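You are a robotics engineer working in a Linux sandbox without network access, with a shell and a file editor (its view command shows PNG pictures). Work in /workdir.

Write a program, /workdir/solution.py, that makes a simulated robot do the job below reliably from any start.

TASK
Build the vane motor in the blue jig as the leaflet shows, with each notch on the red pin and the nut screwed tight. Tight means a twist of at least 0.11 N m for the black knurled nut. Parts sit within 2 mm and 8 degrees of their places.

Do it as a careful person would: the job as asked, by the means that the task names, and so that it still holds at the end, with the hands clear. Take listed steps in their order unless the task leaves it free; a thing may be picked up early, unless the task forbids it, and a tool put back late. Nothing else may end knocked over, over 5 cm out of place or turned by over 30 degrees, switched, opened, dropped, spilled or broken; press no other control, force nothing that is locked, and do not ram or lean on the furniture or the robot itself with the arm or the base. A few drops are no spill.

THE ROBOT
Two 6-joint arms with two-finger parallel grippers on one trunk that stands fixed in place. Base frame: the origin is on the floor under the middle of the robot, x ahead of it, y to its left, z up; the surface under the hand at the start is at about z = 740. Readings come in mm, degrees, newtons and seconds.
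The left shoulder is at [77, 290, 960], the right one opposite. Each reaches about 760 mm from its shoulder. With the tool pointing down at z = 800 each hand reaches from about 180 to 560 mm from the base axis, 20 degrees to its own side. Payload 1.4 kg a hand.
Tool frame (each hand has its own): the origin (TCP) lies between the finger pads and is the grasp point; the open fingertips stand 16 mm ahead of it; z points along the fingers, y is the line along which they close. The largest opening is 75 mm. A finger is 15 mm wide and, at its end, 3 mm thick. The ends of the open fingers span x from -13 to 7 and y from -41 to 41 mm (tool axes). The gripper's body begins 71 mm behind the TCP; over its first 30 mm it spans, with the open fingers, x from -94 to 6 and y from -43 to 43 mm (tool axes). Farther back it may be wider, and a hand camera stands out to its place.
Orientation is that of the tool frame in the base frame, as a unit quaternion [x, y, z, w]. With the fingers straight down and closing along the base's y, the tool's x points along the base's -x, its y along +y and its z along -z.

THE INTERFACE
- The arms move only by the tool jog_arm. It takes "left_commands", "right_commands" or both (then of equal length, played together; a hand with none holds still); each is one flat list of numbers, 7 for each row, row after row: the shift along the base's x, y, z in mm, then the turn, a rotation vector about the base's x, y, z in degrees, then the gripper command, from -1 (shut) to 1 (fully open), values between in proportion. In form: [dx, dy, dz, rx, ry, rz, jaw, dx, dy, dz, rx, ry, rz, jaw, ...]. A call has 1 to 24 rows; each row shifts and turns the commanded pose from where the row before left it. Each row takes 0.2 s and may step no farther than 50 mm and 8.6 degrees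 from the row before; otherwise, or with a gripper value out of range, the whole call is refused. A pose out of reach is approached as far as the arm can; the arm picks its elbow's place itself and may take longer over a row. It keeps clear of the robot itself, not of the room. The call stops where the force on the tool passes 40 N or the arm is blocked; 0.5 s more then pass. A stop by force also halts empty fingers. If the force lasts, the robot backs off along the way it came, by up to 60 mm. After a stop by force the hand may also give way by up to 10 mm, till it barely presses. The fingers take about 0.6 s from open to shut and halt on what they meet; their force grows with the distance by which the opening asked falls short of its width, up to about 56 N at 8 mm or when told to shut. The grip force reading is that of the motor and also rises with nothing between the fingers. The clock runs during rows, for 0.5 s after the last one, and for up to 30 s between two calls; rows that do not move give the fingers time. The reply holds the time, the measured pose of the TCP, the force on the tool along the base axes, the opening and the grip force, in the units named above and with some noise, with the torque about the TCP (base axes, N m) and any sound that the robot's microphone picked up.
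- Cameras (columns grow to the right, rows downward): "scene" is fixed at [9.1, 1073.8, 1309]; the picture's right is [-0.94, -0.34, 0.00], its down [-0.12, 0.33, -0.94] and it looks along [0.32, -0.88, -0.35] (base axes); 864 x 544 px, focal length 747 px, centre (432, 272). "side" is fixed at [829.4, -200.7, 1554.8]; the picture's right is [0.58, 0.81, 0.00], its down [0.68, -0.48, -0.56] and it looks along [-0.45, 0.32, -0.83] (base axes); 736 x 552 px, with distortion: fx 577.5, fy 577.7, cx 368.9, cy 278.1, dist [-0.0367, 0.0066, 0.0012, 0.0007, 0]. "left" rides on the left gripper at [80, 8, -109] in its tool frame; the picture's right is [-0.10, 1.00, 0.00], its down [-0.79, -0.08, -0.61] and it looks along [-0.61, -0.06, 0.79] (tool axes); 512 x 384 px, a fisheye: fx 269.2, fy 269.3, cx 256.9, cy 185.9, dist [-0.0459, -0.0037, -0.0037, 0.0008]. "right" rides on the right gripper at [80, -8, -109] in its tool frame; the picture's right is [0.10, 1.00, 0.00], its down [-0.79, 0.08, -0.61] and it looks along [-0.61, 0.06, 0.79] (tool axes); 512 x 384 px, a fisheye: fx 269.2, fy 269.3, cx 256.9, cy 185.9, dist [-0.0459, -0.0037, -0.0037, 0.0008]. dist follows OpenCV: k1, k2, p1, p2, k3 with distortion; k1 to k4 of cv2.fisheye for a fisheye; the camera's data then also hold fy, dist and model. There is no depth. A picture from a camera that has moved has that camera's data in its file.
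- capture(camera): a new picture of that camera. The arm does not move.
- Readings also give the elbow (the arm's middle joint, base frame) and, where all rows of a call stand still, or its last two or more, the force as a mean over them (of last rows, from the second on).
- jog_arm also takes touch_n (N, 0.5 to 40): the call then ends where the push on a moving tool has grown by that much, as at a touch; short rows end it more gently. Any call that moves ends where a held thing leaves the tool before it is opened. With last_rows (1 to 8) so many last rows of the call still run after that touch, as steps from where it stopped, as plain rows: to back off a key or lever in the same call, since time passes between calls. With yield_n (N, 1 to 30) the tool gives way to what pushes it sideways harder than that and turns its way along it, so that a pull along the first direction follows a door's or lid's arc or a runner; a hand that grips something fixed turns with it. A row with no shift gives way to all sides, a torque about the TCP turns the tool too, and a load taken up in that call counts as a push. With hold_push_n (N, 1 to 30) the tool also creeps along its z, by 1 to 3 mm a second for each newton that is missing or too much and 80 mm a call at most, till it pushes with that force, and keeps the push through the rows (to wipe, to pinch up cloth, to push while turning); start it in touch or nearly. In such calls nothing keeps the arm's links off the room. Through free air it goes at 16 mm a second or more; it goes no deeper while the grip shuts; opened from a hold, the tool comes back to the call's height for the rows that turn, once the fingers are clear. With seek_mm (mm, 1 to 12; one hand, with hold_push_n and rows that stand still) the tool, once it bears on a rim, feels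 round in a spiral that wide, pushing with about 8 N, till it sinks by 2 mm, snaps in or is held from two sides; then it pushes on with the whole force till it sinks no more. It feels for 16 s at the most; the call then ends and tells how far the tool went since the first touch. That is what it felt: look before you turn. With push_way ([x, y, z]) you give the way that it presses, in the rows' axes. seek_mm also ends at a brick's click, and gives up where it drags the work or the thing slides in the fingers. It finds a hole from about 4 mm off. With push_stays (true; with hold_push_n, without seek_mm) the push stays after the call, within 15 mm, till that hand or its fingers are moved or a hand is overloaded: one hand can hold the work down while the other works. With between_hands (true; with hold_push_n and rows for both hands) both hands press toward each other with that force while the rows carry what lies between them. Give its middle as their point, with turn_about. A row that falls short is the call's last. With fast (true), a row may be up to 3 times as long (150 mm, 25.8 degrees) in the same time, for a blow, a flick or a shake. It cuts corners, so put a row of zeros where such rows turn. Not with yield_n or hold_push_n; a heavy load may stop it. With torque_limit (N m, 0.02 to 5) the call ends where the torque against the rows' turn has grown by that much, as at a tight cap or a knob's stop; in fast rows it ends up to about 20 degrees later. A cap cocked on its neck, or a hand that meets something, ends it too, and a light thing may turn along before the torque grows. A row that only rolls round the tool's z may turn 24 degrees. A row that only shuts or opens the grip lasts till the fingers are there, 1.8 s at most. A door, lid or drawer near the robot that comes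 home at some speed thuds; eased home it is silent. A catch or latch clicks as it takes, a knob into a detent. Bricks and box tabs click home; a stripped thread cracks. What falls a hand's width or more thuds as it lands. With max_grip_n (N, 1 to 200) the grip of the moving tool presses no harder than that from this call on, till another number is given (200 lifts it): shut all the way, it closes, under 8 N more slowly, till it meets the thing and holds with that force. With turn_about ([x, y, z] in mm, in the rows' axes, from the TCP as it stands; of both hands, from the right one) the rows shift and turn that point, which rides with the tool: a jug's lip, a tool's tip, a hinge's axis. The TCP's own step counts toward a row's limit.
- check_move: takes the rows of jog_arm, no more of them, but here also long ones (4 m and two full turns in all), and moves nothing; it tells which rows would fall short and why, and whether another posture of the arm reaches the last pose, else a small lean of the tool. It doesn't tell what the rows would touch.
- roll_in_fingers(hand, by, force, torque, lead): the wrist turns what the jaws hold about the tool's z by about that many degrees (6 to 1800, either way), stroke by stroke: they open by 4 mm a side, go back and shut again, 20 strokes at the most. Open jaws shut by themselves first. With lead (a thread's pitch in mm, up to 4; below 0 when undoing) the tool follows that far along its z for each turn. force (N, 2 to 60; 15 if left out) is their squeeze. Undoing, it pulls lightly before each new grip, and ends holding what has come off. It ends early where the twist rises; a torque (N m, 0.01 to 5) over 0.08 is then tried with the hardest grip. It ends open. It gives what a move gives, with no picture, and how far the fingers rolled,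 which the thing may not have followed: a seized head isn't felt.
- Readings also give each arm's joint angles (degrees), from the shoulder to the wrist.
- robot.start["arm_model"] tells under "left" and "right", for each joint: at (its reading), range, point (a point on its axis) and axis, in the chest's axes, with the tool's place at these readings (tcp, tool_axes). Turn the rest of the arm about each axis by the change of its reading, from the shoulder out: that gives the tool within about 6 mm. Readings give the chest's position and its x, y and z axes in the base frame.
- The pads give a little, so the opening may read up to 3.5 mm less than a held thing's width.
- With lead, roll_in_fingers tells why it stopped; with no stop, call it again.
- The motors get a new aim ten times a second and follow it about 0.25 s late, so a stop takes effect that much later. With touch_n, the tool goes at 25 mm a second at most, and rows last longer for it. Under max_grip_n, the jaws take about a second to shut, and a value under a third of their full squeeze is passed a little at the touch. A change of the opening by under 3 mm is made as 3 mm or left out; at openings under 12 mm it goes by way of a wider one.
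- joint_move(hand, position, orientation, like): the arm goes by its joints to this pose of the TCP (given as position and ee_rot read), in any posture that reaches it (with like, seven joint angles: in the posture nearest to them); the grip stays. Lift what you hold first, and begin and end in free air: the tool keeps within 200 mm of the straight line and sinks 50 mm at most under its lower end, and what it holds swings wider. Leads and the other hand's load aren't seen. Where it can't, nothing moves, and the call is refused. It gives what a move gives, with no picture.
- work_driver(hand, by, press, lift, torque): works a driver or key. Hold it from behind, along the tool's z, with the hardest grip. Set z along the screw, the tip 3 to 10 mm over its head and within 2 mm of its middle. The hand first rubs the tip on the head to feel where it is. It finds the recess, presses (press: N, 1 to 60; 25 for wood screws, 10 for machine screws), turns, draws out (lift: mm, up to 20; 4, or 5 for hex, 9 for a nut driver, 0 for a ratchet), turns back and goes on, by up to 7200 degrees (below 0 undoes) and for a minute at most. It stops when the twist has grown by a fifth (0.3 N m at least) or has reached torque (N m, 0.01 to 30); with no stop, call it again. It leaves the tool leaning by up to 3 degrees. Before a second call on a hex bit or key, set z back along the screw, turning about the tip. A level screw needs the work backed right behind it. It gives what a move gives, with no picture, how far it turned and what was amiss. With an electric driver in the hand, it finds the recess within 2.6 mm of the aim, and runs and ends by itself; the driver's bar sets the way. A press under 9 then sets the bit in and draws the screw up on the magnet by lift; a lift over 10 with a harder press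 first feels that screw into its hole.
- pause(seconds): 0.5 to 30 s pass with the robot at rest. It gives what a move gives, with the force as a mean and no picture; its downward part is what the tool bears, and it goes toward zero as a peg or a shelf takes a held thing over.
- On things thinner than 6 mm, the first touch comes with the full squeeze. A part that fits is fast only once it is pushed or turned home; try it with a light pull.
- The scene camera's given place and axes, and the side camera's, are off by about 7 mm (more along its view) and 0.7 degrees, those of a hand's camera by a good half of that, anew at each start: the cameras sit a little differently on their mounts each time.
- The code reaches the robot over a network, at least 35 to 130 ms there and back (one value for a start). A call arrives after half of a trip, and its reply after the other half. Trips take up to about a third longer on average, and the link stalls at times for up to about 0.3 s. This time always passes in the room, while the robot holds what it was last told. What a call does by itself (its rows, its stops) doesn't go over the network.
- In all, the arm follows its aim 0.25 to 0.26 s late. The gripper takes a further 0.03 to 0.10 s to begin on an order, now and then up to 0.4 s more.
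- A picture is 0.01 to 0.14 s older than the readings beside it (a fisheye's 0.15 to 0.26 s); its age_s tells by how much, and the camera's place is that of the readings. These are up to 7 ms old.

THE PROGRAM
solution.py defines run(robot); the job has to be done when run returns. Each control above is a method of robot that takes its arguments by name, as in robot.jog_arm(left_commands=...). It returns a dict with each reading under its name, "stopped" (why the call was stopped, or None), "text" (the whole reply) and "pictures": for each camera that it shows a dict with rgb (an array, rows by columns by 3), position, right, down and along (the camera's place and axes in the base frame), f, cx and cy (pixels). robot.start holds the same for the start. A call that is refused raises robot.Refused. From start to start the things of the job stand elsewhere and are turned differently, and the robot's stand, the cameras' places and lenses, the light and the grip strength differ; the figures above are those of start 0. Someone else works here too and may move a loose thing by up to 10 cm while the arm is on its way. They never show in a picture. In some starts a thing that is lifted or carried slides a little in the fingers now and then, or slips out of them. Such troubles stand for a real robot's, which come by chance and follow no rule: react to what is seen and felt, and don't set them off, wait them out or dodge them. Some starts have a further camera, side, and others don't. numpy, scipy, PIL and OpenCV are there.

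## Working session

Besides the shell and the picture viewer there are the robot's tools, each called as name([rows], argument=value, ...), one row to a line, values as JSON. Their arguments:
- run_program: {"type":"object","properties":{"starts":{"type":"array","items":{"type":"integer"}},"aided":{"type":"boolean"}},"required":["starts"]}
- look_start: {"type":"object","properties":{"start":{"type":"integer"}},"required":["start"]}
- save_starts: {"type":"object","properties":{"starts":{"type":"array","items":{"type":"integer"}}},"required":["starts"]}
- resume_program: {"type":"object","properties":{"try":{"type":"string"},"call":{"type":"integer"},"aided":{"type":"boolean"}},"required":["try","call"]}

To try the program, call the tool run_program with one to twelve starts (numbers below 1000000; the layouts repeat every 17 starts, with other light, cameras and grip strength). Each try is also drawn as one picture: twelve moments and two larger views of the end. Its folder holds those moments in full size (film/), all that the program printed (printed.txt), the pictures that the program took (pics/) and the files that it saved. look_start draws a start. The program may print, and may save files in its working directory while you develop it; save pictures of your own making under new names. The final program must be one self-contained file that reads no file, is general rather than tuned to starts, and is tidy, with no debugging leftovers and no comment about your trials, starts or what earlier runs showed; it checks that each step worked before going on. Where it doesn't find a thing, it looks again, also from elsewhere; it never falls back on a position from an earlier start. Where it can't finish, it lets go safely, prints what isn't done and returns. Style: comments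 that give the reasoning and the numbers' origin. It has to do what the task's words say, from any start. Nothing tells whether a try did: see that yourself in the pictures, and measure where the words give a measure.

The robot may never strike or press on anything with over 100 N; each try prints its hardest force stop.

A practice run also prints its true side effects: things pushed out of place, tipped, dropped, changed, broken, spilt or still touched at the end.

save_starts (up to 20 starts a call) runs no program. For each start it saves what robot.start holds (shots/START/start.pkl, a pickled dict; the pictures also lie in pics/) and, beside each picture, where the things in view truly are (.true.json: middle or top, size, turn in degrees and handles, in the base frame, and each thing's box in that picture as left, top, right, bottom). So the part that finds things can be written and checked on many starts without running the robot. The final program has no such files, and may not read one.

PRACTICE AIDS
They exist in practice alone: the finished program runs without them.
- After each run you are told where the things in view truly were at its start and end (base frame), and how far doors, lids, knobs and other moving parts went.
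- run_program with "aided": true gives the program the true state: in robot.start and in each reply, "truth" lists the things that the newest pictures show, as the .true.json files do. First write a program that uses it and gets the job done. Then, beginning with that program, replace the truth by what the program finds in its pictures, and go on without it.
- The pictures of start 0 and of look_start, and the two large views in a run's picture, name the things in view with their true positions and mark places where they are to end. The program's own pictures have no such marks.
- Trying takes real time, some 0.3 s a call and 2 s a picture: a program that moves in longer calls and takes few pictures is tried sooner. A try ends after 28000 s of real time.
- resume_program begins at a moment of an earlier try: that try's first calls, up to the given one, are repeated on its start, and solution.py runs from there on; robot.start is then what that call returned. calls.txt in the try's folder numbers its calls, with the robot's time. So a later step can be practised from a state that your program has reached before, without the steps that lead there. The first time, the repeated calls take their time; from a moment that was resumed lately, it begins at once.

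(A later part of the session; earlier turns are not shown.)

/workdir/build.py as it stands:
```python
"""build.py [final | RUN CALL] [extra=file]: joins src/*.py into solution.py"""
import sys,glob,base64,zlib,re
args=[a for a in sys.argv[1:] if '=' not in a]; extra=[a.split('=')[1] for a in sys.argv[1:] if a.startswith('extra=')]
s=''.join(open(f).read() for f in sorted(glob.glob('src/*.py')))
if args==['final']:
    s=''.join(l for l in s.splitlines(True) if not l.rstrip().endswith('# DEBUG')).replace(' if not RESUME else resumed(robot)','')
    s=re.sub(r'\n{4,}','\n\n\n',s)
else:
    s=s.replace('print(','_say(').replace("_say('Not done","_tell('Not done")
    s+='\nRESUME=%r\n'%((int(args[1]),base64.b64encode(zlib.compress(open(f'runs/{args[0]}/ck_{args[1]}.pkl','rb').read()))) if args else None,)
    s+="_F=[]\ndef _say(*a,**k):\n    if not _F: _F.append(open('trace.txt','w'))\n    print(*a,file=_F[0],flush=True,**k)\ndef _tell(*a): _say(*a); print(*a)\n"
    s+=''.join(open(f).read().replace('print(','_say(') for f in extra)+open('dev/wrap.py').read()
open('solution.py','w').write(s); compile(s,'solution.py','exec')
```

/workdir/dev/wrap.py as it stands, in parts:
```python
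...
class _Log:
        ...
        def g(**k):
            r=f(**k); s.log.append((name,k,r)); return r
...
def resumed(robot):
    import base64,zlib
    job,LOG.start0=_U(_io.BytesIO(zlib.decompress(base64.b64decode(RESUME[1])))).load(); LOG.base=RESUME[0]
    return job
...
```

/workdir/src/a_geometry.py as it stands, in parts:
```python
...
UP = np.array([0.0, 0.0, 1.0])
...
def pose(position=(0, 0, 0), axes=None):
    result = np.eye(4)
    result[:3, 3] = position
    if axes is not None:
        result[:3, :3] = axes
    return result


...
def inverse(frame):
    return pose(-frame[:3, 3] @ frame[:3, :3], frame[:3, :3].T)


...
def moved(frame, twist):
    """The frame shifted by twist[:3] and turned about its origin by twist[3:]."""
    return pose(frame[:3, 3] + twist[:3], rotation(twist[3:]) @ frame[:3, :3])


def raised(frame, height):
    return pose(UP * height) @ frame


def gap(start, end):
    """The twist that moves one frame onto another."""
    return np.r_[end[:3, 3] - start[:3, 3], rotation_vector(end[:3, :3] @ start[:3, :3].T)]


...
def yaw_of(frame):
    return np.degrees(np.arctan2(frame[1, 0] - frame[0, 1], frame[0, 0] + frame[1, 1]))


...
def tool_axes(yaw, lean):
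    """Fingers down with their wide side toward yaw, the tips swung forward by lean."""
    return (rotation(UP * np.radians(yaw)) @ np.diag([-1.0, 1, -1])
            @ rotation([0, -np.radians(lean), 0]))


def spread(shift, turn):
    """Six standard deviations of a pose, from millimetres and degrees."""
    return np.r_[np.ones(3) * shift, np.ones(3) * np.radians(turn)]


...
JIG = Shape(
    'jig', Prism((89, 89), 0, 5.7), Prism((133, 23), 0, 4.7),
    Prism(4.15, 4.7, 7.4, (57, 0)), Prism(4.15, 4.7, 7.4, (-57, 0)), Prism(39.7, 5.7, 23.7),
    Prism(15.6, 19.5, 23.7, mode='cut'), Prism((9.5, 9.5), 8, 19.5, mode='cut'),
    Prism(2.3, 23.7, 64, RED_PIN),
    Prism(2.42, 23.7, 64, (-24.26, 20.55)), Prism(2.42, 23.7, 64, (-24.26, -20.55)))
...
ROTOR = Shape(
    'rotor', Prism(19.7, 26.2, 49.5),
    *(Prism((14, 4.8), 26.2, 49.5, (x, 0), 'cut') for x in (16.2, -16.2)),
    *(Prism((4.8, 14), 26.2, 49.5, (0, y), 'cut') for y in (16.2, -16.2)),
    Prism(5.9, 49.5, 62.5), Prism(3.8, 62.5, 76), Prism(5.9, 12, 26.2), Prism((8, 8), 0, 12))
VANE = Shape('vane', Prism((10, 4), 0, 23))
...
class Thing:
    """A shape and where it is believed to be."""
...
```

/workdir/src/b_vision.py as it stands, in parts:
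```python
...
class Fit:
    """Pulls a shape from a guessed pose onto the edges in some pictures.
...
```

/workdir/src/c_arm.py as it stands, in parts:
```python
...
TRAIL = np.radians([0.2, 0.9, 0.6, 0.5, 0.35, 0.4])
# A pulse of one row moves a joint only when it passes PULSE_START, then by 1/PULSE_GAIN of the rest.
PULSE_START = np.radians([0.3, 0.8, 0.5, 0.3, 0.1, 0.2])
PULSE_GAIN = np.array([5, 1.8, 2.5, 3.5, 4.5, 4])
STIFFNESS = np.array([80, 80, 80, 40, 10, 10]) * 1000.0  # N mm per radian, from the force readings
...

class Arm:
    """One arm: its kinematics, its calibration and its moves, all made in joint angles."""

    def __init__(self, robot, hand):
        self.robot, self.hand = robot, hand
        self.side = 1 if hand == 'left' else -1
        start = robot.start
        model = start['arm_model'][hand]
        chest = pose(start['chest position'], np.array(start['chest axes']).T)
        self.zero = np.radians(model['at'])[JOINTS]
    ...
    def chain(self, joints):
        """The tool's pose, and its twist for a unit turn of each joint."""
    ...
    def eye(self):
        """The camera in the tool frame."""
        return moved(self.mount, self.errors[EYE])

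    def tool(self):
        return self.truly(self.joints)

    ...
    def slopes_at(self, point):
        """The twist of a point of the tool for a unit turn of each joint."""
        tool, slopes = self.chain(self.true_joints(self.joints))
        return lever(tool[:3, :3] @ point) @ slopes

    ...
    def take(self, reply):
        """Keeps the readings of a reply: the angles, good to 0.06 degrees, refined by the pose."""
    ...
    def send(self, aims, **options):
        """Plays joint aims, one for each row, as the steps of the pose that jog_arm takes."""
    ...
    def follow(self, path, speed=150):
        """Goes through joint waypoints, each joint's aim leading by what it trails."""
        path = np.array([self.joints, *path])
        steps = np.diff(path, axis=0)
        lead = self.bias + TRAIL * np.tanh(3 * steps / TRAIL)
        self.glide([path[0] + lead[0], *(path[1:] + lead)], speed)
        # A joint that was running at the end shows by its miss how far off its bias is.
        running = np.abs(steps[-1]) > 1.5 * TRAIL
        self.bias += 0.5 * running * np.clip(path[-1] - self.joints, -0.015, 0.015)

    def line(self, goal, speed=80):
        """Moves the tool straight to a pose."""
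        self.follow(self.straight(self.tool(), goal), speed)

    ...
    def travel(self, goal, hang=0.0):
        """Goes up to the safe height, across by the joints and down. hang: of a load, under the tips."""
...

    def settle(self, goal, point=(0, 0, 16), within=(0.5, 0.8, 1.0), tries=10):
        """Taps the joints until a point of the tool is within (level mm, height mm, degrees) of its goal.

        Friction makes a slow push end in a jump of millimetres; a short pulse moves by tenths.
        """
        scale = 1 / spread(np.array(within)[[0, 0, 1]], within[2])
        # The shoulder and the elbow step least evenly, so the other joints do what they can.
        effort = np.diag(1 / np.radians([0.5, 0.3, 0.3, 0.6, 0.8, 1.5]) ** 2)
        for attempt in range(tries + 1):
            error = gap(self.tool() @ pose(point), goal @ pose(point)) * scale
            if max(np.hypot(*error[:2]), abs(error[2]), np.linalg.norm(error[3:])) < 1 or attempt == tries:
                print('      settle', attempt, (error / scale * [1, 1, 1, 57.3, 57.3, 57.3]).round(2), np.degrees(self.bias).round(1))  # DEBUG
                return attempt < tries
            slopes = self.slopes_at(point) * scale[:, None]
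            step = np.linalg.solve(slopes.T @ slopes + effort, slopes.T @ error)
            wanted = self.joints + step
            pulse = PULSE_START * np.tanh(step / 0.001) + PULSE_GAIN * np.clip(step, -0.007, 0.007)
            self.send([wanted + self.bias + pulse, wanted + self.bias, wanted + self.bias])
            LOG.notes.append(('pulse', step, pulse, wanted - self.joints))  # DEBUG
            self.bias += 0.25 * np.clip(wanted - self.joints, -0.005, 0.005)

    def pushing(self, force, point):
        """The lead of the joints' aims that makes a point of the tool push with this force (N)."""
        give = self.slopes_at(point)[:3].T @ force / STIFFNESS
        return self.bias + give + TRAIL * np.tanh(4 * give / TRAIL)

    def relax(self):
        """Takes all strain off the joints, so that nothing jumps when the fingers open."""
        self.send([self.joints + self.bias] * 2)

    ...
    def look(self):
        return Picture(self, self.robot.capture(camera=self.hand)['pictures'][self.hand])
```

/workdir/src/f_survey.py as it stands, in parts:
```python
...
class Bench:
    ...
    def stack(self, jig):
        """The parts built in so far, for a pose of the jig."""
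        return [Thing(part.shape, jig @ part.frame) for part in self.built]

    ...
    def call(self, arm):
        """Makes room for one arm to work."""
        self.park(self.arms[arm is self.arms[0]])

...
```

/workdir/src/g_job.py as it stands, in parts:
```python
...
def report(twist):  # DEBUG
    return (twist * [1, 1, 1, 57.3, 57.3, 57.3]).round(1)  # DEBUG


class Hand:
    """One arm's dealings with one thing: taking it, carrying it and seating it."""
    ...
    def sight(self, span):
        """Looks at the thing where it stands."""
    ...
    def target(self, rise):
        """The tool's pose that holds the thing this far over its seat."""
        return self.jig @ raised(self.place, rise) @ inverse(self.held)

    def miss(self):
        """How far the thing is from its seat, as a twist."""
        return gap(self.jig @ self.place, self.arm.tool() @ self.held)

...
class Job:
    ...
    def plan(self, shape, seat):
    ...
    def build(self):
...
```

```bash
cd /workdir; cat runs/011_start0/trace.txt | cut -c1-330
```

```text
still [-0.6  -0.7  -0.38  0.11 -0.19 -0.74] [ 4.   3.3  7.4 -0.5 -0.9 -0.1] [1.1, 0.4, 1.5] [-0.03, 0.05, -0.02]
still [-0.59 -0.69 -0.37  0.14 -0.16 -0.74] [ 3.9  3.4  7.3 -0.4 -0.8 -0.2] [1.0, 0.0, 0.4] [-0.02, 0.04, -0.03]
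still [-0.58 -0.68 -0.37  0.14 -0.16 -0.73] [ 3.8  3.3  7.2 -0.4 -0.8 -0.2] [-0.4, 0.4, 2.0] [-0.01, 0.07, -0.06]
still [-0.58 -0.68 -0.37  0.14 -0.16 -0.73] [ 3.8  3.3  7.2 -0.4 -0.8 -0.2] [-0.3, 1.0, 1.8] [0.02, 0.04, -0.05]
still [-0.57 -0.67 -0.35  0.14 -0.16 -0.73] [ 3.7  3.3  7.1 -0.4 -0.8 -0.2] [0.8, -0.5, 0.8] [0.02, 0.07, -0.01]
tiny [-0.57 -0.66 -0.35  0.13 -0.16 -0.73] [ 3.7  3.3  7.  -0.4 -0.8 -0.2] [0.7, -0.1, 0.8] [0.01, 0.04, -0.02]
tiny [-0.57 -0.67 -0.34  0.14 -0.16 -0.73] [ 3.6  3.3  7.  -0.4 -0.8 -0.2] [0.6, 0.4, 1.0] [0.01, 0.05, -0.04]
tiny [-0.54 -0.64 -0.28  0.12 -0.19 -0.7 ] [ 3.2  3.1  6.5 -0.4 -0.7 -0.2] [1.1, 0.1, 1.1] [0.0, 0.03, -0.05]
tiny [-0.54 -0.63 -0.28  0.12 -0.19 -0.7 ] [ 3.2  3.1  6.4 -0.4 -0.7 -0.2] [0.6, 0.4, 2.4] [-0.03, 0.01, -0.06]
tiny [-0.53 -0.64 -0.27  0.12 -0.19 -0.7 ] [ 3.1  3.   6.4 -0.4 -0.7 -0.2] [0.9, 0.0, 1.4] [-0.03, 0.05, -0.03]
tiny [-0.4  -0.65 -0.26  0.14 -0.18 -0.54] [ 2.8  2.   6.5 -0.4 -0.7 -0.1] [0.6, -0.3, 0.7] [0.02, 0.03, -0.06]
roll [-0.35 -0.64 -0.25  0.13 -0.17  0.2 ] [ 3.1  1.5  6.4 -0.4 -0.7  0.5] [2.2, -0.3, 1.3] [0.02, 0.03, 0.03]
roll [-0.34 -0.62 -0.23  0.13 -0.17  0.3 ] [ 3.   1.4  6.1 -0.4 -0.6  0.6] [-0.5, 1.0, -0.7] [-0.01, 0.02, 0.05]
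roll [-0.31 -0.61 -0.21  0.1  -0.18  0.27] [ 2.9  1.2  6.  -0.4 -0.6  0.6] [-2.6, 1.6, 1.3] [0.03, 0.04, 0.03]
roll [-0.27 -0.62 -0.18  0.11 -0.17  0.51] [ 2.8  0.9  5.9 -0.4 -0.6  0.8] [-2.7, 2.0, 0.6] [0.01, 0.0, -0.01]
roll [-0.28 -0.59 -0.2   0.14 -0.19  0.47] [ 2.6  1.   5.7 -0.4 -0.5  0.7] [-2.2, 0.9, -0.8] [-0.02, 0.0, 0.06]
roll [-0.27 -0.51 -0.17  0.16 -0.15  0.29] [ 2.2  1.2  4.9 -0.3 -0.4  0.6] [-5.0, 1.9, 0.1] [-0.01, -0.01, 0.02]
pitch [-0.25 -0.46 -0.26  0.53 -0.18  0.3 ] [ 0.9  1.3  4.9 -0.2 -0.1  0.5] [-3.0, 0.7, 0.1] [0.0, 0.02, 0.02]
pitch [-0.23 -0.47 -0.02  0.07 -0.19  0.24] [ 1.5  0.9  4.  -0.3 -0.3  0.5] [1.8, -1.3, 0.0] [0.03, 0.03, 0.04]
pitch [-0.22 -0.49  0.04  0.45 -0.13  0.13] [-0.3  1.7  3.8 -0.1  0.   0.4] [-1.6, 1.1, -0.1] [0.01, -0.01, 0.06]
pitch [-0.13 -0.45 -0.12  0.67 -0.04  0.09] [-0.7  1.3  4.1 -0.   0.1  0.2] [-2.4, 0.7, 0.4] [-0.01, 0.02, 0.01]
pitch [-0.16 -0.43 -0.14  0.55 -0.07  0.03] [-0.2  1.2  4.  -0.1  0.   0.2] [-0.5, 0.4, 1.0] [0.02, 0.0, 0.04]
pitch [-0.27 -0.47  0.06  0.34 -0.1  -0.12] [ 0.   2.1  3.5 -0.1 -0.   0.1] [1.6, -0.8, 1.3] [0.01, 0.0, 0.07]
shoulder [-0.27 -0.43  0.26  0.09 -0.1  -0.12] [-0.   2.1  2.3 -0.1 -0.   0.1] [0.9, 0.2, 0.4] [0.03, 0.0, 0.0]
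shoulder [-0.32 -0.42  0.25  0.08 -0.11 -0.14] [ 0.2  2.4  2.3 -0.1 -0.   0.2] [0.9, 0.2, 0.5] [0.0, 0.0, -0.02]
shoulder [-0.26 -0.42  0.27  0.09 -0.1  -0.12] [-0.1  2.   2.2 -0.1 -0.   0.1] [-2.8, 1.2, 0.2] [0.01, 0.0, 0.0]
shoulder [-0.23 -0.36  0.08  0.25 -0.11 -0.1 ] [-0.   1.7  2.6 -0.1 -0.   0.1] [-1.1, 1.2, -0.5] [-0.03, -0.01, 0.03]
shoulder [-0.2  -0.31 -0.12  0.32 -0.1  -0.11] [ 0.4  1.3  3.  -0.1 -0.1  0.1] [0.0, 0.9, 0.4] [0.01, 0.01, 0.02]
shoulder [-0.24 -0.09 -0.24  0.36 -0.07 -0.11] [ 0.6  1.7  1.8 -0.1  0.1  0.1] [0.1, 0.0, 0.8] [-0.02, 0.03, 0.01]
pitch ramp 0.00 [-0.26 -0.08 -0.23  0.38 -0.13 -0.07] [ 0.5  1.7  1.7 -0.1  0.1  0.2] [-0.3, 0.4, 1.1] [-0.02, 0.01, -0.03]
pitch ramp 0.15 [-0.26 -0.08 -0.23  0.38 -0.13 -0.07] [ 0.5  1.7  1.7 -0.1  0.1  0.2] [0.6, 0.4, -0.3] [-0.01, 0.0, -0.01]
pitch ramp 0.30 [-0.24 -0.08 -0.22  0.38 -0.13 -0.06] [ 0.4  1.6  1.7 -0.1  0.1  0.2] [2.9, -0.7, 1.4] [0.03, 0.05, 0.0]
pitch ramp 0.45 [-0.32 -0.08  0.26  0.26 -0.13 -0.1 ] [-1.2  2.8 -0.4  0.   0.5  0.2] [-3.1, 0.9, 0.2] [-0.01, -0.04, 0.0]
pitch ramp 0.60 [-0.2  -0.08  0.24  0.22 -0.1  -0.12] [-1.3  1.9 -0.4  0.   0.4  0.1] [4.5, -2.2, 0.2] [0.05, 0.06, -0.01]
pitch ramp 0.75 [-0.17 -0.06  0.32  0.6  -0.01 -0.1 ] [-3.3  2.6 -1.   0.3  0.8  0.1] [-5.0, 2.2, -0.8] [0.02, -0.07, -0.06]
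pitch ramp 0.90 [-0.15 -0.07  0.31  0.67 -0.01 -0.09] [-3.6  2.5 -0.9  0.3  0.9  0.1] [-2.6, 0.3, -1.0] [-0.01, -0.01, -0.05]
pitch ramp 1.05 [-0.15 -0.09  0.33  0.63 -0.01 -0.1 ] [-3.5  2.5 -0.8  0.3  0.8  0.1] [-1.6, 1.2, 0.2] [0.03, -0.04, -0.02]
pitch ramp 1.20 [-0.14 -0.07  0.26  0.63  0.03 -0.09] [-3.1  2.4 -0.7  0.3  0.8  0. ] [2.6, -1.3, 0.9] [-0.02, -0.01, -0.01]
pitch ramp 1.35 [-0.16 -0.12  0.31  1.52  0.07 -0.1 ] [-6.8  3.9 -0.6  0.6  1.6  0.1] [-4.0, 2.0, -1.8] [-0.04, -0.02, -0.03]
pitch ramp 1.50 [-0.15 -0.1   0.28  1.51  0.07 -0.1 ] [-6.6  3.8 -0.6  0.6  1.6  0.1] [-4.3, 1.7, -0.8] [-0.03, 0.0, -0.02]
pitch ramp 1.65 [-0.18 -0.11  0.15  1.57  0.04 -0.11] [-6.1  3.8  0.   0.6  1.5  0.1] [-3.5, 1.7, 0.4] [-0.02, -0.02, -0.02]
pitch ramp 1.80 [-0.28 -0.09  0.12  1.54  0.05 -0.12] [-5.6  4.5  0.   0.6  1.5  0.2] [-2.9, 0.5, -0.1] [-0.03, -0.02, 0.03]
pitch ramp 1.95 [-0.18 -0.13  0.11  1.51  0.06 -0.11] [-5.7  3.7  0.4  0.5  1.4  0.1] [3.7, -0.5, 0.3] [0.03, 0.01, -0.02]
elbow ramp 0.00 [-0.18 -0.09  0.05  0.63 -0.03 -0.11] [-2.   2.2  0.5  0.2  0.6  0.1] [-1.7, 1.5, -0.4] [0.03, 0.08, -0.02]
elbow ramp 0.15 [-0.24 -0.12  0.04  0.27 -0.02 -0.06] [-0.2  2.1  0.7  0.   0.2  0.2] [1.8, 0.0, 1.4] [0.04, 0.07, 0.03]
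elbow ramp 0.30 [-0.16 -0.12  0.04  0.27  0.04 -0.1 ] [-0.5  1.7  0.7  0.1  0.2  0.1] [1.4, -0.5, 0.0] [0.02, -0.03, 0.0]
elbow ramp 0.45 [-0.17 -0.13  0.15  0.18  0.04 -0.11] [-0.6  1.9  0.3  0.1  0.2  0.1] [4.7, -0.9, 1.6] [0.03, 0.04, -0.03]
elbow ramp 0.60 [-0.27 -0.05  0.97 -0.25 -0.   -0.07] [-2.8  3.3 -3.9  0.2  0.6  0.2] [-4.1, 0.4, -0.7] [-0.03, -0.02, 0.02]
elbow ramp 0.75 [-0.2  -0.08  0.95 -0.26 -0.02 -0.12] [-2.9  2.6 -3.5  0.2  0.6  0.1] [3.2, -1.2, 0.7] [0.03, 0.01, -0.02]
elbow ramp 0.90 [-0.15 -0.04  1.34 -0.29 -0.08 -0.09] [-4.9  2.7 -5.5  0.3  1.   0.1] [-0.6, 0.7, 0.8] [0.02, -0.03, -0.02]
elbow ramp 1.05 [-0.15 -0.07  1.37 -0.38 -0.06 -0.1 ] [-4.6  2.7 -5.4  0.2  0.9  0. ] [3.2, 0.2, 1.7] [-0.02, 0.0, -0.02]
elbow ramp 1.20 [-0.15 -0.07  1.38 -0.37 -0.06 -0.1 ] [-4.7  2.7 -5.4  0.2  0.9  0. ] [3.4, -0.3, 0.5] [0.0, 0.02, 0.02]
elbow ramp 1.35 [-0.21 -0.06  1.96 -0.37 -0.03 -0.12] [-7.4  4.2 -8.1  0.5  1.5  0.1] [-4.6, 1.8, -1.1] [-0.01, -0.04, 0.04]
elbow ramp 1.50 [-0.19 -0.04  1.96 -0.33 -0.05 -0.11] [-7.6  4.1 -8.2  0.5  1.5  0.1] [-2.5, 1.2, -0.4] [-0.02, -0.06, 0.02]
elbow ramp 1.65 [-0.18 -0.05  1.95 -0.32 -0.05 -0.1 ] [-7.6  4.  -8.1  0.5  1.5  0.1] [-2.8, 0.6, -0.9] [-0.01, -0.04, -0.04]
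elbow ramp 1.80 [-0.2  -0.06  1.95 -0.37 -0.03 -0.12] [-7.3  4.2 -8.   0.5  1.4  0.1] [0.2, 0.1, -0.5] [0.02, -0.02, -0.03]
elbow ramp 1.95 [-0.3  -0.08  1.85  0.05 -0.06 -0.14] [-8.2  5.2 -7.4  0.5  1.7  0.2] [5.0, -2.2, 0.8] [0.05, 0.06, 0.01]
```

```bash
cd /workdir && cat > dev/x3.py <<'E'

def run(robot):
    job=resumed(robot); B=job.bench; A=job.arms[0]; B.call(A); jig=B.calibration.jig
    goal=pose(jig[:3,3]+[0,8,108],tool_axes(75,0))
    A.travel(goal); q=A.aim.copy(); r=np.radians; T0=A.chain(q)[0]
    def show(tag):
        print(tag,np.degrees(A.joints-q).round(2),A.reply['left_ft_force'],A.reply['left_ft_torque'])
    e=np.eye(6)*r(1)
    A.send([q+e.sum(0)*1.5*(-1)**k*(1-k/9) for k in range(10)],fast=True); show('dither')
    for k in range(8):
        A.send([q+e[3]*.15*(k%2)]); show('move')
        A.send([A.aim]*3); show('  still')
        A.take(robot.pause(seconds=1)); show('  pause')
    for k in range(16): A.send([q+e[5]*.04*k]*3); show('roll %.2f'%(.04*k))
    A.send([q]*3)
    for k in range(16): A.send([q+e[3]*.03*k]*3); show('pitch %.2f'%(.03*k))
E
python3 build.py 007_start0 34 extra=dev/x3.py
```

```text
(no output)
```

resume_program(try="007_start0", call=34)

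```text
start 0: the program ran to its end; ended at 139 s after 60 calls; force stops 0; side effects: none; picture: runs/012_start0/film.png
truly, at the start (base frame, mm): ball bearing middle [503.0, -141.0, 744.0], turned -51.0 degrees; bronze end plate middle [451.0, 224.0, 745.0], turned -91.0 degrees; ball bearing middle [331.0, -7.0, 744.0], turned 112.0 degrees; bronze end plate middle [552.0, 177.0, 745.0], turned -141.0 degrees; dark motor cylinder middle [399.0, 74.0, 752.0], turned 69.0 degrees; slotted rotor middle [322.0, 137.0, 778.0], turned -178.0 degrees; fibre vane middle [543.0, -56.0, 755.0], turned -102.0 degrees; fibre vane middle [510.0, -49.0, 755.0], turned -102.0 degrees; fibre vane middle [477.0, -42.0, 755.0], turned -102.0 degrees; fibre vane middle [443.0, -35.0, 755.0], turned -102.0 degrees; black knurled nut middle [581.0, -177.0, 748.0], turned 7.0 degrees; nylon parts holder middle [522.0, -52.0, 756.0], turned 78.0 degrees; yellow-taped bundle middle [185.0, -480.0, 758.0], turned -179.0 degrees; fine P400 sanding disc middle [590.0, 373.0, 761.0], turned 115.0 degrees; red-taped bundle middle [115.0, -480.0, 758.0], turned -180.0 degrees
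truly, at the end (base frame, mm): ball bearing middle [503.0, -141.0, 744.0], turned -51.0 degrees; bronze end plate middle [451.0, 224.0, 745.0], turned -91.0 degrees; ball bearing middle [331.0, -7.0, 744.0], turned 112.0 degrees; bronze end plate middle [552.0, 177.0, 745.0], turned -141.0 degrees; dark motor cylinder middle [399.0, 74.0, 752.0], turned 69.0 degrees; slotted rotor middle [322.0, 137.0, 778.0], turned -178.0 degrees; fibre vane middle [543.0, -56.0, 755.0], turned -102.0 degrees; fibre vane middle [510.0, -49.0, 755.0], turned -102.0 degrees; fibre vane middle [477.0, -42.0, 755.0], turned -102.0 degrees; fibre vane middle [443.0, -35.0, 755.0], turned -102.0 degrees; black knurled nut middle [581.0, -177.0, 748.0], turned 7.0 degrees; nylon parts holder middle [522.0, -52.0, 756.0], turned 78.0 degrees; leaflet middle [738.0, 61.0, 873.0], turned -90.0 degrees; yellow-taped bundle middle [185.0, -480.0, 758.0], turned -179.0 degrees; red-taped bundle middle [115.0, -480.0, 758.0], turned -180.0 degrees; fine P400 sanding disc middle [590.0, 373.0, 761.0], turned 115.0 degrees
truly, parts that move: brown tube carton left bottom flap turns from 90 (shut) to 0 (open) degrees: 0 at the start, 0 to 0 on the way, 0 at the end
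calls 60 cpu 0
```

```bash
cd /workdir; cat runs/012_start0/trace.txt | cut -c1-330
```

```text
dither [-0.44 -0.16  0.05  0.42 -0.06 -0.26] [4.0, -1.4, 0.6] [0.05, 0.03, 0.03]
move [-0.33 -0.1   0.02  0.1   0.02 -0.29] [2.7, -1.1, 0.5] [0.02, 0.01, -0.05]
  still [-0.33 -0.09  0.02  0.09  0.02 -0.29] [2.8, -0.1, -0.1] [0.04, 0.02, 0.04]
  pause [-0.33 -0.13  0.09  0.04  0.02 -0.29] [3.5, -1.0, 0.2] [0.05, -0.02, 0.01]
move [-0.32 -0.12  0.07  0.09  0.02 -0.28] [2.3, 0.1, 1.0] [0.0, -0.01, 0.0]
  still [-0.32 -0.11  0.06  0.14  0.   -0.28] [2.0, -0.6, 0.7] [0.02, 0.03, -0.02]
  pause [-0.32 -0.11  0.06  0.14  0.   -0.28] [1.7, -0.6, 0.1] [0.0, 0.0, 0.0]
move [-0.29 -0.15  0.15  0.12  0.01 -0.26] [-2.0, 2.1, -1.2] [-0.03, -0.04, -0.04]
  still [-0.28 -0.15  0.13  0.12  0.01 -0.26] [-1.2, 0.7, -0.9] [0.0, -0.01, -0.01]
  pause [-0.28 -0.13  0.08  0.15  0.01 -0.26] [-1.7, 0.2, 0.6] [0.01, -0.02, 0.0]
move [-0.28 -0.17  0.09  0.07  0.02 -0.26] [5.5, -1.5, -0.5] [0.0, 0.0, -0.01]
  still [-0.23 -0.14  0.07  0.1   0.03 -0.24] [2.8, -0.2, 0.9] [0.0, 0.02, -0.02]
  pause [-0.23 -0.13  0.08  0.1   0.03 -0.24] [2.4, -0.9, 1.2] [-0.03, 0.01, 0.01]
move [-0.25 -0.12  0.12  0.13  0.01 -0.24] [-2.2, 1.1, -0.3] [0.02, -0.02, -0.01]
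  still [-0.24 -0.14  0.13  0.11  0.02 -0.23] [-1.3, 0.9, 0.3] [-0.03, -0.01, -0.02]
  pause [-0.24 -0.15  0.13  0.12  0.01 -0.23] [-1.5, 1.0, 0.6] [-0.01, 0.03, -0.02]
move [-0.25 -0.17  0.16  0.02  0.03 -0.2 ] [3.9, -0.8, 1.5] [0.03, 0.03, 0.0]
  still [-0.24 -0.17  0.17  0.02  0.03 -0.2 ] [4.0, -0.9, 0.9] [0.04, 0.01, 0.01]
  pause [-0.25 -0.16  0.17  0.07  0.01 -0.19] [2.7, -1.5, 0.4] [0.01, 0.01, -0.02]
move [-0.23 -0.14  0.19  0.07  0.01 -0.23] [-1.4, 0.7, -0.4] [0.0, -0.02, -0.03]
  still [-0.24 -0.14  0.18  0.06  0.01 -0.23] [-0.5, -0.3, 0.1] [0.01, -0.03, -0.01]
  pause [-0.24 -0.15  0.18  0.07  0.01 -0.24] [-1.2, 0.1, 0.5] [0.02, -0.03, -0.03]
move [-0.27 -0.16  0.17  0.02  0.02 -0.26] [2.1, -0.4, 0.8] [0.03, 0.04, 0.0]
  still [-0.28 -0.14  0.17  0.06  0.01 -0.26] [1.1, -0.6, 0.7] [0.0, 0.0, 0.03]
  pause [-0.28 -0.14  0.17  0.06  0.01 -0.26] [0.8, 0.1, -0.1] [0.03, 0.02, -0.01]
roll 0.00 [-0.21 -0.15  0.16  0.07  0.01 -0.22] [0.5, 0.5, -0.5] [0.02, 0.06, -0.03]
roll 0.04 [-0.2  -0.15  0.16  0.06  0.   -0.21] [0.9, -1.2, -0.1] [0.02, -0.01, -0.03]
roll 0.08 [-0.2  -0.16  0.17  0.07  0.   -0.21] [1.3, 0.6, 0.7] [0.0, 0.03, -0.02]
roll 0.12 [-0.21 -0.15  0.18  0.07  0.01 -0.22] [-1.2, 0.9, -0.4] [-0.02, 0.01, -0.02]
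roll 0.16 [-0.2  -0.15  0.17  0.06  0.   -0.21] [-1.8, 0.3, 0.9] [0.02, -0.03, 0.02]
roll 0.20 [-0.22 -0.15  0.17  0.07  0.01 -0.22] [1.0, 0.1, -0.4] [-0.02, -0.05, 0.05]
roll 0.24 [-0.26 -0.16  0.17  0.07  0.01 -0.2 ] [0.8, -0.9, 0.5] [-0.03, 0.0, -0.01]
roll 0.28 [-0.23 -0.16  0.18  0.08  0.01 -0.23] [-1.8, 0.9, -1.1] [0.0, -0.01, -0.01]
roll 0.32 [-0.23 -0.17  0.17  0.08  0.01 -0.23] [-2.6, -0.1, -0.2] [0.03, -0.04, -0.03]
roll 0.36 [-0.21 -0.15  0.13  0.12  0.    0.01] [-1.1, 0.3, -0.1] [0.03, -0.02, -0.01]
roll 0.40 [-0.2  -0.15  0.17  0.07 -0.    0.01] [-0.8, 1.1, -0.2] [0.01, -0.03, -0.02]
roll 0.44 [-0.2  -0.16  0.16  0.07 -0.    0.01] [-0.5, 0.3, -0.4] [-0.02, -0.02, -0.01]
roll 0.48 [-0.19 -0.16  0.16  0.07  0.01  0.02] [-1.0, 0.6, -0.6] [-0.02, -0.01, -0.04]
roll 0.52 [-0.18 -0.16  0.15  0.06  0.01  0.02] [-0.8, 1.3, 0.6] [-0.01, 0.0, 0.0]
roll 0.56 [-0.18 -0.16  0.15  0.06  0.01  0.02] [-1.1, 0.8, -0.4] [0.01, -0.06, -0.02]
roll 0.60 [-0.17 -0.16  0.16  0.07  0.01  0.03] [-1.5, 0.5, -0.9] [0.02, -0.02, 0.0]
pitch 0.00 [-0.16 -0.18  0.15  0.03  0.03 -0.02] [-2.2, 0.6, -0.1] [0.0, 0.01, -0.02]
pitch 0.03 [-0.13 -0.15  0.09  0.06  0.03 -0.01] [-0.3, -0.4, 0.6] [0.04, 0.06, -0.05]
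pitch 0.06 [-0.13 -0.15  0.09  0.06  0.03 -0.01] [1.0, 0.3, -0.2] [-0.03, -0.03, -0.04]
pitch 0.09 [-0.15 -0.16  0.09  0.06  0.03 -0.02] [2.4, -1.1, 0.4] [0.03, 0.01, -0.02]
pitch 0.12 [-0.15 -0.16  0.1   0.06  0.03 -0.02] [1.9, -0.1, 0.7] [-0.01, -0.04, -0.01]
pitch 0.15 [-0.14 -0.16  0.1   0.06  0.03 -0.01] [1.4, -0.8, 0.5] [-0.02, 0.04, -0.01]
pitch 0.18 [-0.2  -0.16  0.13  0.12  0.    0.02] [-1.7, -0.1, -0.3] [-0.01, -0.01, -0.02]
pitch 0.21 [-0.19 -0.16  0.12  0.12  0.02  0.02] [-1.6, 0.0, -0.4] [-0.02, -0.01, -0.01]
pitch 0.24 [-0.21 -0.17  0.15  0.02  0.02  0.  ] [-0.6, 0.3, 1.0] [0.0, -0.01, -0.04]
pitch 0.27 [-0.21 -0.17  0.15  0.02  0.02  0.  ] [0.2, 0.1, -0.1] [-0.04, 0.08, 0.02]
pitch 0.30 [-0.17 -0.15  0.1   0.06  0.04 -0.03] [2.2, -0.7, -0.4] [0.02, 0.02, -0.02]
pitch 0.33 [-0.16 -0.18  0.15  0.03  0.03 -0.02] [1.6, -1.9, 0.1] [-0.01, 0.01, 0.02]
pitch 0.36 [-0.16 -0.18  0.15  0.03  0.03 -0.02] [1.9, 0.3, 0.5] [0.05, 0.0, 0.03]
pitch 0.39 [-0.13 -0.12  0.36  0.03 -0.01  0.05] [1.2, -0.5, -0.6] [0.01, 0.01, 0.01]
pitch 0.42 [-0.13 -0.12  0.37  0.03 -0.01  0.04] [3.3, -1.2, -0.7] [0.01, 0.03, 0.05]
pitch 0.45 [-0.13 -0.15  0.42 -0.   -0.01  0.05] [3.2, -0.8, 0.2] [0.0, 0.0, -0.04]
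```

```bash
cd /workdir
python3 - <<'E'
s=open('/workdir/src/c_arm.py').read()
s=s.replace("""PULSE_START = np.radians([0.3, 0.8, 0.5, 0.3, 0.1, 0.2])
PULSE_GAIN = np.array([5, 1.8, 2.5, 3.5, 4.5, 4])""","""PULSE_START = np.radians([0.6, 1.8, 1.0, 0.4, 0.55, 0.35])
PULSE_GAIN = np.array([1.9, 1.5, 1.5, 2.4, 2.2, 2.2])""")
s=s.replace("self.bias += 0.5 * running * np.clip(path[-1] - self.joints, -0.015, 0.015)","self.bias += 0.15 * running * np.clip(path[-1] - self.joints, -0.015, 0.015)\n        LOG.notes.append(('follow', steps[-1], path[-1] - self.joints, self.bias.copy()))  # DEBUG")
old=s[s.index('    def settle(self'):s.index('    def pushing(self')]
new='''    def settle(self, goal, point=(0, 0, 16), within=(0.5, 0.8, 1.0), tries=6):
        """Taps the joints until a point of the tool is within (level mm, height mm, degrees) of its goal.

        Friction makes a slow push end in a jump of millimetres; a short pulse moves by tenths.
        """
        scale = 1 / spread(np.array(within)[[0, 0, 1]], within[2])
        for attempt in range(tries + 1):
            error = gap(self.tool() @ pose(point), goal @ pose(point)) * scale
            if worst(error) < 1 or attempt == tries:
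                print('      settle', attempt, (error / scale * [1, 1, 1, 57.3, 57.3, 57.3]).round(2), np.degrees(self.bias).round(1))  # DEBUG
                return attempt < tries
            slopes = self.slopes_at(point) * scale[:, None]
            # The wrist steps most evenly and the shoulder least, so as few joints as will do are used.
            for used in ([3, 4, 5], [0, 3, 4, 5], [1, 3, 4, 5], [0, 1, 3, 4, 5], [0, 1, 2, 3, 4, 5]):
                step = np.zeros(6)
                step[used] = np.linalg.lstsq(slopes[:, used], error, rcond=0.02)[0]
                if worst(error - slopes @ step) < 0.8:
                    break
            wanted = self.joints + np.clip(step, -0.02, 0.02)
            pulse = PULSE_START * np.tanh(step / 0.0007) + (PULSE_GAIN - 1) * np.clip(step, -0.015, 0.015)
            self.send([wanted + self.bias + pulse, wanted + self.bias, wanted + self.bias])
            LOG.notes.append(('pulse', step, pulse, wanted - self.joints))  # DEBUG

'''
s=s.replace(old,new)
s=s.replace('''class Arm:
''','''def worst(twist):
    return max(np.hypot(*twist[:2]), abs(twist[2]), np.linalg.norm(twist[3:]))


class Arm:
''')
open('/workdir/src/c_arm.py','w').write(s)
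E
cat > dev/x2.py <<'E'

def run(robot):
    job=resumed(robot); B=job.bench; jig=B.calibration.jig
    for a in job.arms: a.bias*=0
    way=job.plan(VANE,None); h=Hand(B,way); A=h.arm
    h.see_held=lambda p:None
    grip=A.grip
    def grip2(o):
        grip(o); h.sight(3); h.at=inverse(A.tool())@h.thing.frame
    A.grip=grip2; h.take(); A.grip=grip; h.held=h.at; h.held[1,3]=0
    print('held',report(gap(inverse(way.grip.hold),h.held)))
    h.place=inverse(h.jig)@way.seat.frame; slot=inverse(B.built[2].frame)@h.place
    def see(tag=''):
        p=A.look(); S=B.stack(h.jig); h.jig=Fit(JIG,h.jig,[p],spread(3,.7),blockers=S,reach=6).frame; S=B.stack(h.jig)
        f=Fit(ROTOR,h.jig@h.place@inverse(slot),[p],spread([1,1,.3],[.2,.2,4]),blockers=[S[3],Thing(VANE,p.tool@h.held)])
        h.place=inverse(h.jig)@f.frame@slot
        print('   ',tag,'miss',report(h.miss()),'rotor',round(f.support,2),round(yaw_of(f.frame),1))
    A.travel(h.target(40),14); see()
    rng=np.random.default_rng(0); pt=h.held[:3,3]
    for trial in range(12):
        tilt=(0,8)[trial%2]; n0=len(LOG.log)
        print('trial',trial,'tilt',tilt)
        A.line(pose((*rng.normal(size=2)*2,0))@h.target(33),30)
        def goal(rise,off,tilt):
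            F=h.jig@raised(h.place,rise); u=F[:3,1]
            col=A.slopes_at(pt)[:3,1]; lead=-col/col[2]*(rise-23.3); lead[2]=0
            return moved(F,np.r_[-u*off-lead,np.cross(UP,u)*np.radians(tilt)])@inverse(h.held),u
        off=1.6*(tilt>0)
        A.line(goal(26.5,off,tilt)[0],30)
        for k in range(3):
            see('hover'); g,u=goal(h.miss()[2],off,tilt)
            e=gap(A.tool()@pose(pt),g@pose(pt))
            if np.hypot(*e[:2])<0.5 and 24<h.miss()[2]<30: break
            A.settle(goal(np.clip(h.miss()[2],26,28),off,tilt)[0],pt,(0.4,2,2.0),4)
        col=A.slopes_at(pt)[2,1]; d=np.zeros(6); d[1]=(h.miss()[2]-23.3+4)/-col+TRAIL[1]
        base=A.joints+A.bias; A.send([base+d/2,base+d,base+d,base+d]); see('dip')
        if tilt and h.miss()[2]>21:
            for f in (2,4):
                A.send([A.joints+A.pushing(u*f-UP*3,pt)]*4); see('drag %d'%f)
                if h.miss()[2]<21: break
        print('  calls',len(LOG.log)-n0,'IN' if h.miss()[2]<21 else 'out',A.reply['left_ft_force'])
        A.relax(); A.line(raised(A.tool(),8),30)
E
python3 build.py 007_start0 455 extra=dev/x2.py
```

```text
(no output)
```

resume_program(try="007_start0", call=455)

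```text
start 0: the program ran to its end; ended at 878 s after 237 calls; force stops 0; side effects: vm vane2 is still touched; picture: runs/013_start0/film.png
truly, at the start (base frame, mm): ball bearing middle [503.0, -141.0, 744.0], turned -51.0 degrees; bronze end plate middle [451.0, 224.0, 745.0], turned -91.0 degrees; ball bearing middle [331.0, -7.0, 744.0], turned 112.0 degrees; bronze end plate middle [552.0, 177.0, 745.0], turned -141.0 degrees; dark motor cylinder middle [399.0, 74.0, 752.0], turned 69.0 degrees; slotted rotor middle [322.0, 137.0, 778.0], turned -178.0 degrees; fibre vane middle [543.0, -56.0, 755.0], turned -102.0 degrees; fibre vane middle [510.0, -49.0, 755.0], turned -102.0 degrees; fibre vane middle [477.0, -42.0, 755.0], turned -102.0 degrees; fibre vane middle [443.0, -35.0, 755.0], turned -102.0 degrees; black knurled nut middle [581.0, -177.0, 748.0], turned 7.0 degrees; nylon parts holder middle [522.0, -52.0, 756.0], turned 78.0 degrees; yellow-taped bundle middle [185.0, -480.0, 758.0], turned -179.0 degrees; fine P400 sanding disc middle [590.0, 373.0, 761.0], turned 115.0 degrees; red-taped bundle middle [115.0, -480.0, 758.0], turned -180.0 degrees
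truly, at the end (base frame, mm): ball bearing middle [503.0, -141.0, 744.0], turned -51.0 degrees; bronze end plate middle [500.0, 100.0, 769.0], turned -89.0 degrees; bronze end plate middle [552.0, 177.0, 745.0], turned -141.0 degrees; dark motor cylinder middle [500.0, 99.0, 786.0], turned -90.0 degrees; slotted rotor middle [500.0, 100.0, 786.0], turned -91.0 degrees; fibre vane middle [543.0, -56.0, 755.0], turned -102.0 degrees; fibre vane middle [510.0, -49.0, 755.0], turned -102.0 degrees; fibre vane middle [500.0, 114.0, 813.0], turned -91.0 degrees; fibre vane middle [444.0, -35.0, 755.0], turned -102.0 degrees; black knurled nut middle [581.0, -177.0, 748.0], turned 7.0 degrees; nylon parts holder middle [522.0, -52.0, 756.0], turned 78.0 degrees; leaflet middle [738.0, 61.0, 873.0], turned -90.0 degrees; yellow-taped bundle middle [185.0, -480.0, 758.0], turned -179.0 degrees; red-taped bundle middle [115.0, -480.0, 758.0], turned -180.0 degrees; fine P400 sanding disc middle [590.0, 373.0, 761.0], turned 115.0 degrees; blue-taped bundle middle [45.0, -480.0, 758.0], turned 179.0 degrees
truly, parts that move: brown tube carton left bottom flap turns from 90 (shut) to 0 (open) degrees: 0 at the start, 0 to 0 on the way, 0 at the end
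calls 237 cpu 18
```

```bash
cd /workdir; grep -v '   jig' runs/013_start0/trace.txt | cut -c1-130
```

```text
   sight 357 0.97 [-3.7 -4.6  2.9  0.   0.  -0.1] z 746.9
   sight 546 0.97 [-0.3  0.2 -0.5  0.   0.   0.1] z 746.3
      settle 2 [ 1.18  0.32 -3.13  0.01  0.04  0.  ] [ 0.   0.1 -0.1  0.   0.  -0. ]
   sight 543 0.97 [ 1.1  1.5 -0.   0.   0.   0.1] z 746.3
      settle 6 [ 0.08  1.48 -4.97 -0.28 -0.5   0.03] [ 0.   0.2 -0.2  0.   0.  -0. ]
   sight 546 0.97 [ 0.1 -0.4  0.4  0.   0.  -0. ] z 746.7
   gripped 2.7 56.4 [-1.4  0.   5.   0.5  0.2 -0. ]
held [-1.2  0.   3.6  0.5  0.  -0. ]
     miss [ 0.4 -0.5 36.8  0.1  0.4  0.3] rotor 0.84 89.9
trial 0 tilt 0
    hover miss [ 1.   0.  27.9  0.1  0.3  0. ] rotor 0.84 90.0
      settle 2 [ 0.16  0.29  1.21 -0.26 -0.08 -0.13] [ 0.   0.2  0.3 -0.4  0.  -0. ]
    hover miss [ 1.9  0.7 25.9  0.2  0.1  0.1] rotor 0.85 90.0
      settle 4 [-0.08 -0.46 -0.5  -0.02 -0.33 -0.02] [ 0.   0.2  0.3 -0.4  0.  -0. ]
    hover miss [ 1.1  0.3 26.4  0.1  0.4  0.1] rotor 0.84 89.9
      settle 4 [ 0.46 -0.4  -1.34  0.27 -0.57  0.02] [ 0.   0.2  0.3 -0.4  0.  -0. ]
    dip miss [-1.2 -1.  23.4  0.   1.4 -0.2] rotor 0.81 90.0
  calls 17 out [-3.0, 0.9, 2.0]
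trial 1 tilt 8
    hover miss [ 1.   1.5 23.4  0.  -7.   0.1] rotor 0.78 90.1
      settle 4 [-1.24  0.51 -1.84  1.41 -0.32  0.11] [ 0.   0.2  0.3 -0.5 -0.  -0.1]
    hover miss [ 2.6 -3.3 28.2 -1.7 -7.7  0.3] rotor 0.85 89.8
      settle 3 [-0.22 -0.01  0.33  0.54  0.01 -0.  ] [ 0.   0.2  0.3 -0.5 -0.  -0.1]
    hover miss [ 3.8  0.6 27.8 -0.4 -8.   0.1] rotor 0.78 89.7
      settle 3 [ 0.05 -0.01  1.    1.13 -0.21  0.21] [ 0.   0.2  0.3 -0.5 -0.  -0.1]
    dip miss [ 1.3 -1.7 23.2 -1.  -7.3 -0.1] rotor 0.78 89.6
    drag 2 miss [ 1.4 -1.7 23.3 -0.9 -7.5 -0.3] rotor 0.8 89.3
    drag 4 miss [ 1.3 -1.8 23.2 -1.1 -7.4 -0.6] rotor 0.82 89.3
  calls 21 out [4.0, 0.8, 8.3]
trial 2 tilt 0
    hover miss [-0.5 -3.3 25.4 -0.6 -0.  -0.4] rotor 0.85 89.8
      settle 3 [ 0.07  0.31  1.01  0.3   0.04 -0.95] [ 0.   0.2  0.3 -0.5  0.  -0.1]
    hover miss [ 0.7 -1.6 24.6  0.  -0.4  0.8] rotor 0.77 90.0
      settle 4 [-1.05  0.37  0.72  0.82  0.4  -0.3 ] [ 0.   0.2  0.3 -0.5  0.  -0.1]
    hover miss [ 2.  -0.9 25.3 -0.7 -0.4  0.5] rotor 0.81 89.8
      settle 2 [-0.11 -0.01  0.96  0.34  0.3  -0.16] [ 0.   0.2  0.3 -0.5  0.  -0.1]
    dip miss [-0.2  1.  18.5  0.2  0.4 -0.3] rotor 0.85 90.2
  calls 16 IN [-3.5, 2.2, 0.4]
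trial 3 tilt 8
    hover miss [ 1.8 -0.7 25.  -0.3 -7.6  0.1] rotor 0.85 90.1
    dip miss [ 0.3 -0.1 21.  -0.1 -6.9  0.2] rotor 0.84 89.9
    drag 2 miss [ 0.5 -0.1 16.4  0.1 -6.8 -0.3] rotor 0.8 90.2
  calls 7 IN [2.9, 0.3, 3.2]
trial 4 tilt 0
    hover miss [-1.5 -3.1 24.5  0.2  0.2  0.4] rotor 0.85 90.0
      settle 2 [ 0.08 -0.28  0.4   0.49 -0.12  0.04] [ 0.   0.1  0.3 -0.6  0.  -0.1]
    hover miss [ 1.4  1.2 25.2 -0.4 -0.2  0.1] rotor 0.8 89.8
      settle 1 [-0.08  0.08  0.07  1.18  0.01  0.03] [ 0.   0.1  0.3 -0.6  0.  -0.1]
    hover miss [ 0.8 -1.5 26.2 -1.1  0.2 -0.1] rotor 0.83 89.8
      settle 4 [ 0.25  0.3   1.45  0.52 -0.84  0.08] [ 0.   0.1  0.3 -0.6  0.  -0.1]
    dip miss [-0.3  0.4 19.2 -0.1  1.2 -0.1] rotor 0.82 89.8
  calls 14 IN [-3.4, 1.2, 1.1]
trial 5 tilt 8
    hover miss [ 2.   0.1 25.6 -0.1 -7.5  0.1] rotor 0.84 89.9
      settle 3 [-0.14 -0.33 -0.44  0.65 -0.64  0.25] [ 0.   0.1  0.3 -0.7 -0.  -0.1]
    hover miss [ 2.3 -2.  26.8 -0.5 -7.7 -0.8] rotor 0.75 90.5
      settle 3 [-0.11  0.1   0.89 -0.15 -0.09  0.04] [ 0.   0.1  0.3 -0.7 -0.  -0.1]
    hover miss [ 3.2  0.7 26.1  0.3 -7.7  0.4] rotor 0.8 90.1
      settle 4 [ 0.19 -1.07 -0.38 -0.17 -0.47 -0.06] [ 0.   0.1  0.3 -0.7 -0.  -0.1]
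    dip miss [ 0.1  1.  20.3  0.3 -6.8  0.5] rotor 0.83 89.6
  calls 17 IN [-2.6, 0.1, -0.2]
trial 6 tilt 0
    hover miss [-0.6 -2.1 25.9  0.2  0.2 -0. ] rotor 0.79 89.7
      settle 4 [ 0.45 -0.03 -0.89 -1.19  0.09  0.02] [ 0.   0.1  0.3 -0.6  0.  -0.1]
    hover miss [ 0.8  1.1 26.5  1.  -0.1  0.1] rotor 0.8 89.5
      settle 1 [-0.11  0.12 -0.48 -0.43  0.1   0.04] [ 0.   0.1  0.3 -0.6  0.  -0.1]
    hover miss [ 1.5 -0.8 27.1  0.6 -0.2 -0.2] rotor 0.8 89.7
    dip miss [-0.3  0.1 19.5  1.   0.5 -0.2] rotor 0.83 89.6
  calls 12 IN [-2.1, -0.2, 1.0]
trial 7 tilt 8
    hover miss [ 1.7  0.8 25.6 -0.5 -7.7  0.2] rotor 0.84 89.6
      settle 4 [-1.01 -0.11 -0.4   1.01 -0.12  0.16] [ 0.   0.   0.4 -0.6 -0.  -0.1]
    hover miss [ 2.9 -1.7 26.7 -1.2 -7.8 -0.1] rotor 0.82 89.6
      settle 3 [-0.13  0.07  0.05  0.86 -0.22  0.16] [ 0.   0.   0.4 -0.6 -0.  -0.1]
    hover miss [ 3.  -0.5 26.7 -0.9 -7.6 -0.3] rotor 0.82 89.8
      settle 4 [-0.89 -1.47  0.34  0.62 -0.37  0.13] [ 0.   0.   0.4 -0.6 -0.  -0.1]
    dip miss [ 2.   0.8 23.3 -0.4 -7.6  0.2] rotor 0.8 89.4
    drag 2 miss [ 2.1  0.9 23.2 -0.3 -7.8 -0.2] rotor 0.8 89.4
    drag 4 miss [ 1.9  0.6 23.2 -0.5 -7.6 -0.9] rotor 0.76 89.5
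  calls 22 out [5.0, -0.7, 8.2]
trial 8 tilt 0
    hover miss [-2.  -3.3 24.7  0.2  0.3 -0.2] rotor 0.83 89.9
      settle 3 [-0.2   0.06  0.89  0.54 -0.07 -0.13] [ 0.   0.1  0.4 -0.7 -0.  -0.1]
    hover miss [ 2.2  1.3 24.7 -0.3 -0.3  0.3] rotor 0.83 89.7
      settle 4 [-0.24 -0.71 -0.94  1.03  0.29 -0.11] [ 0.   0.1  0.4 -0.7 -0.  -0.1]
    hover miss [ 0.7 -0.9 26.9 -1.  -0.3 -0. ] rotor 0.85 89.9
      settle 4 [-0.29 -0.25 -0.86 -0.26  0.81  0.77] [ 0.   0.1  0.4 -0.7 -0.  -0.1]
    dip miss [ 0.2  1.  21.8  0.6 -0.2 -0.7] rotor 0.77 89.8
  calls 18 out [-0.9, 0.5, 1.9]
trial 9 tilt 8
    hover miss [ 3.4 -0.3 25.2 -0.3 -7.8  0. ] rotor 0.81 89.9
      settle 4 [-0.22  0.11 -1.52  0.67 -0.13  0.06] [ 0.   0.1  0.4 -0.7 -0.  -0.1]
    hover miss [ 2.7 -1.6 28.1 -0.8 -7.9  0.2] rotor 0.81 89.7
      settle 4 [-1.47  0.66 -0.22  0.45  0.39 -0.1 ] [ 0.   0.1  0.4 -0.7 -0.  -0.1]
    hover miss [ 4.6 -0.7 28.2 -0.3 -8.5  0.1] rotor 0.86 89.7
      settle 4 [-0.28 -0.01 -0.53  0.72  0.09  0.02] [ 0.   0.1  0.4 -0.7 -0.  -0.1]
    dip miss [ 1.4 -1.9 23.  -0.7 -7.4 -0.4] rotor 0.76 90.1
    drag 2 miss [ 1.6 -1.8 23.1 -0.4 -7.6 -0.5] rotor 0.8 89.9
    drag 4 miss [ 1.5 -2.  23.1 -0.5 -7.5 -0.8] rotor 0.81 89.8
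  calls 23 out [4.1, 1.0, 8.3]
trial 10 tilt 0
    hover miss [ 0.3 -2.4 25.1 -0.   0.1  0.1] rotor 0.82 89.7
      settle 4 [-0.39  0.7   0.7  -0.21  0.17  0.1 ] [ 0.   0.1  0.4 -0.6 -0.1 -0.1]
    hover miss [ 1.3 -2.  24.9  0.2 -0.3 -0.4] rotor 0.83 90.0
      settle 1 [-0.25  0.1   1.54 -0.62  0.25 -0.36] [ 0.   0.1  0.4 -0.6 -0.1 -0.1]
    hover miss [ 1.2 -0.2 24.4  0.6 -0.2  0.5] rotor 0.81 89.8
      settle 1 [ 0.04  0.36  1.6  -0.52  0.28 -0.08] [ 0.   0.1  0.4 -0.6 -0.1 -0.1]
    dip miss [ 0.4 -0.  21.3  0.9  0.1 -0.1] rotor 0.8 89.9
  calls 13 out [0.0, 0.6, 1.1]
trial 11 tilt 8
    hover miss [ 1.  -0.6 25.4 -0.1 -7.5  0.5] rotor 0.84 89.7
      settle 3 [-0.3  -0.08 -0.17  0.47 -0.14 -0.02] [-0.   0.1  0.5 -0.7 -0.1 -0.2]
    hover miss [ 2.3 -1.9 26.6 -0.7 -7.8  0.3] rotor 0.77 89.5
      settle 2 [-0.12  0.25  0.19  0.28 -0.03  0.06] [-0.   0.1  0.5 -0.7 -0.1 -0.2]
    hover miss [ 2.5 -0.8 26.7 -0.3 -8.  -0. ] rotor 0.77 89.5
    dip miss [ 0.2 -0.3 21.  -0.1 -7.2  0.4] rotor 0.84 89.1
  calls 12 IN [-2.6, 1.4, 1.0]
```

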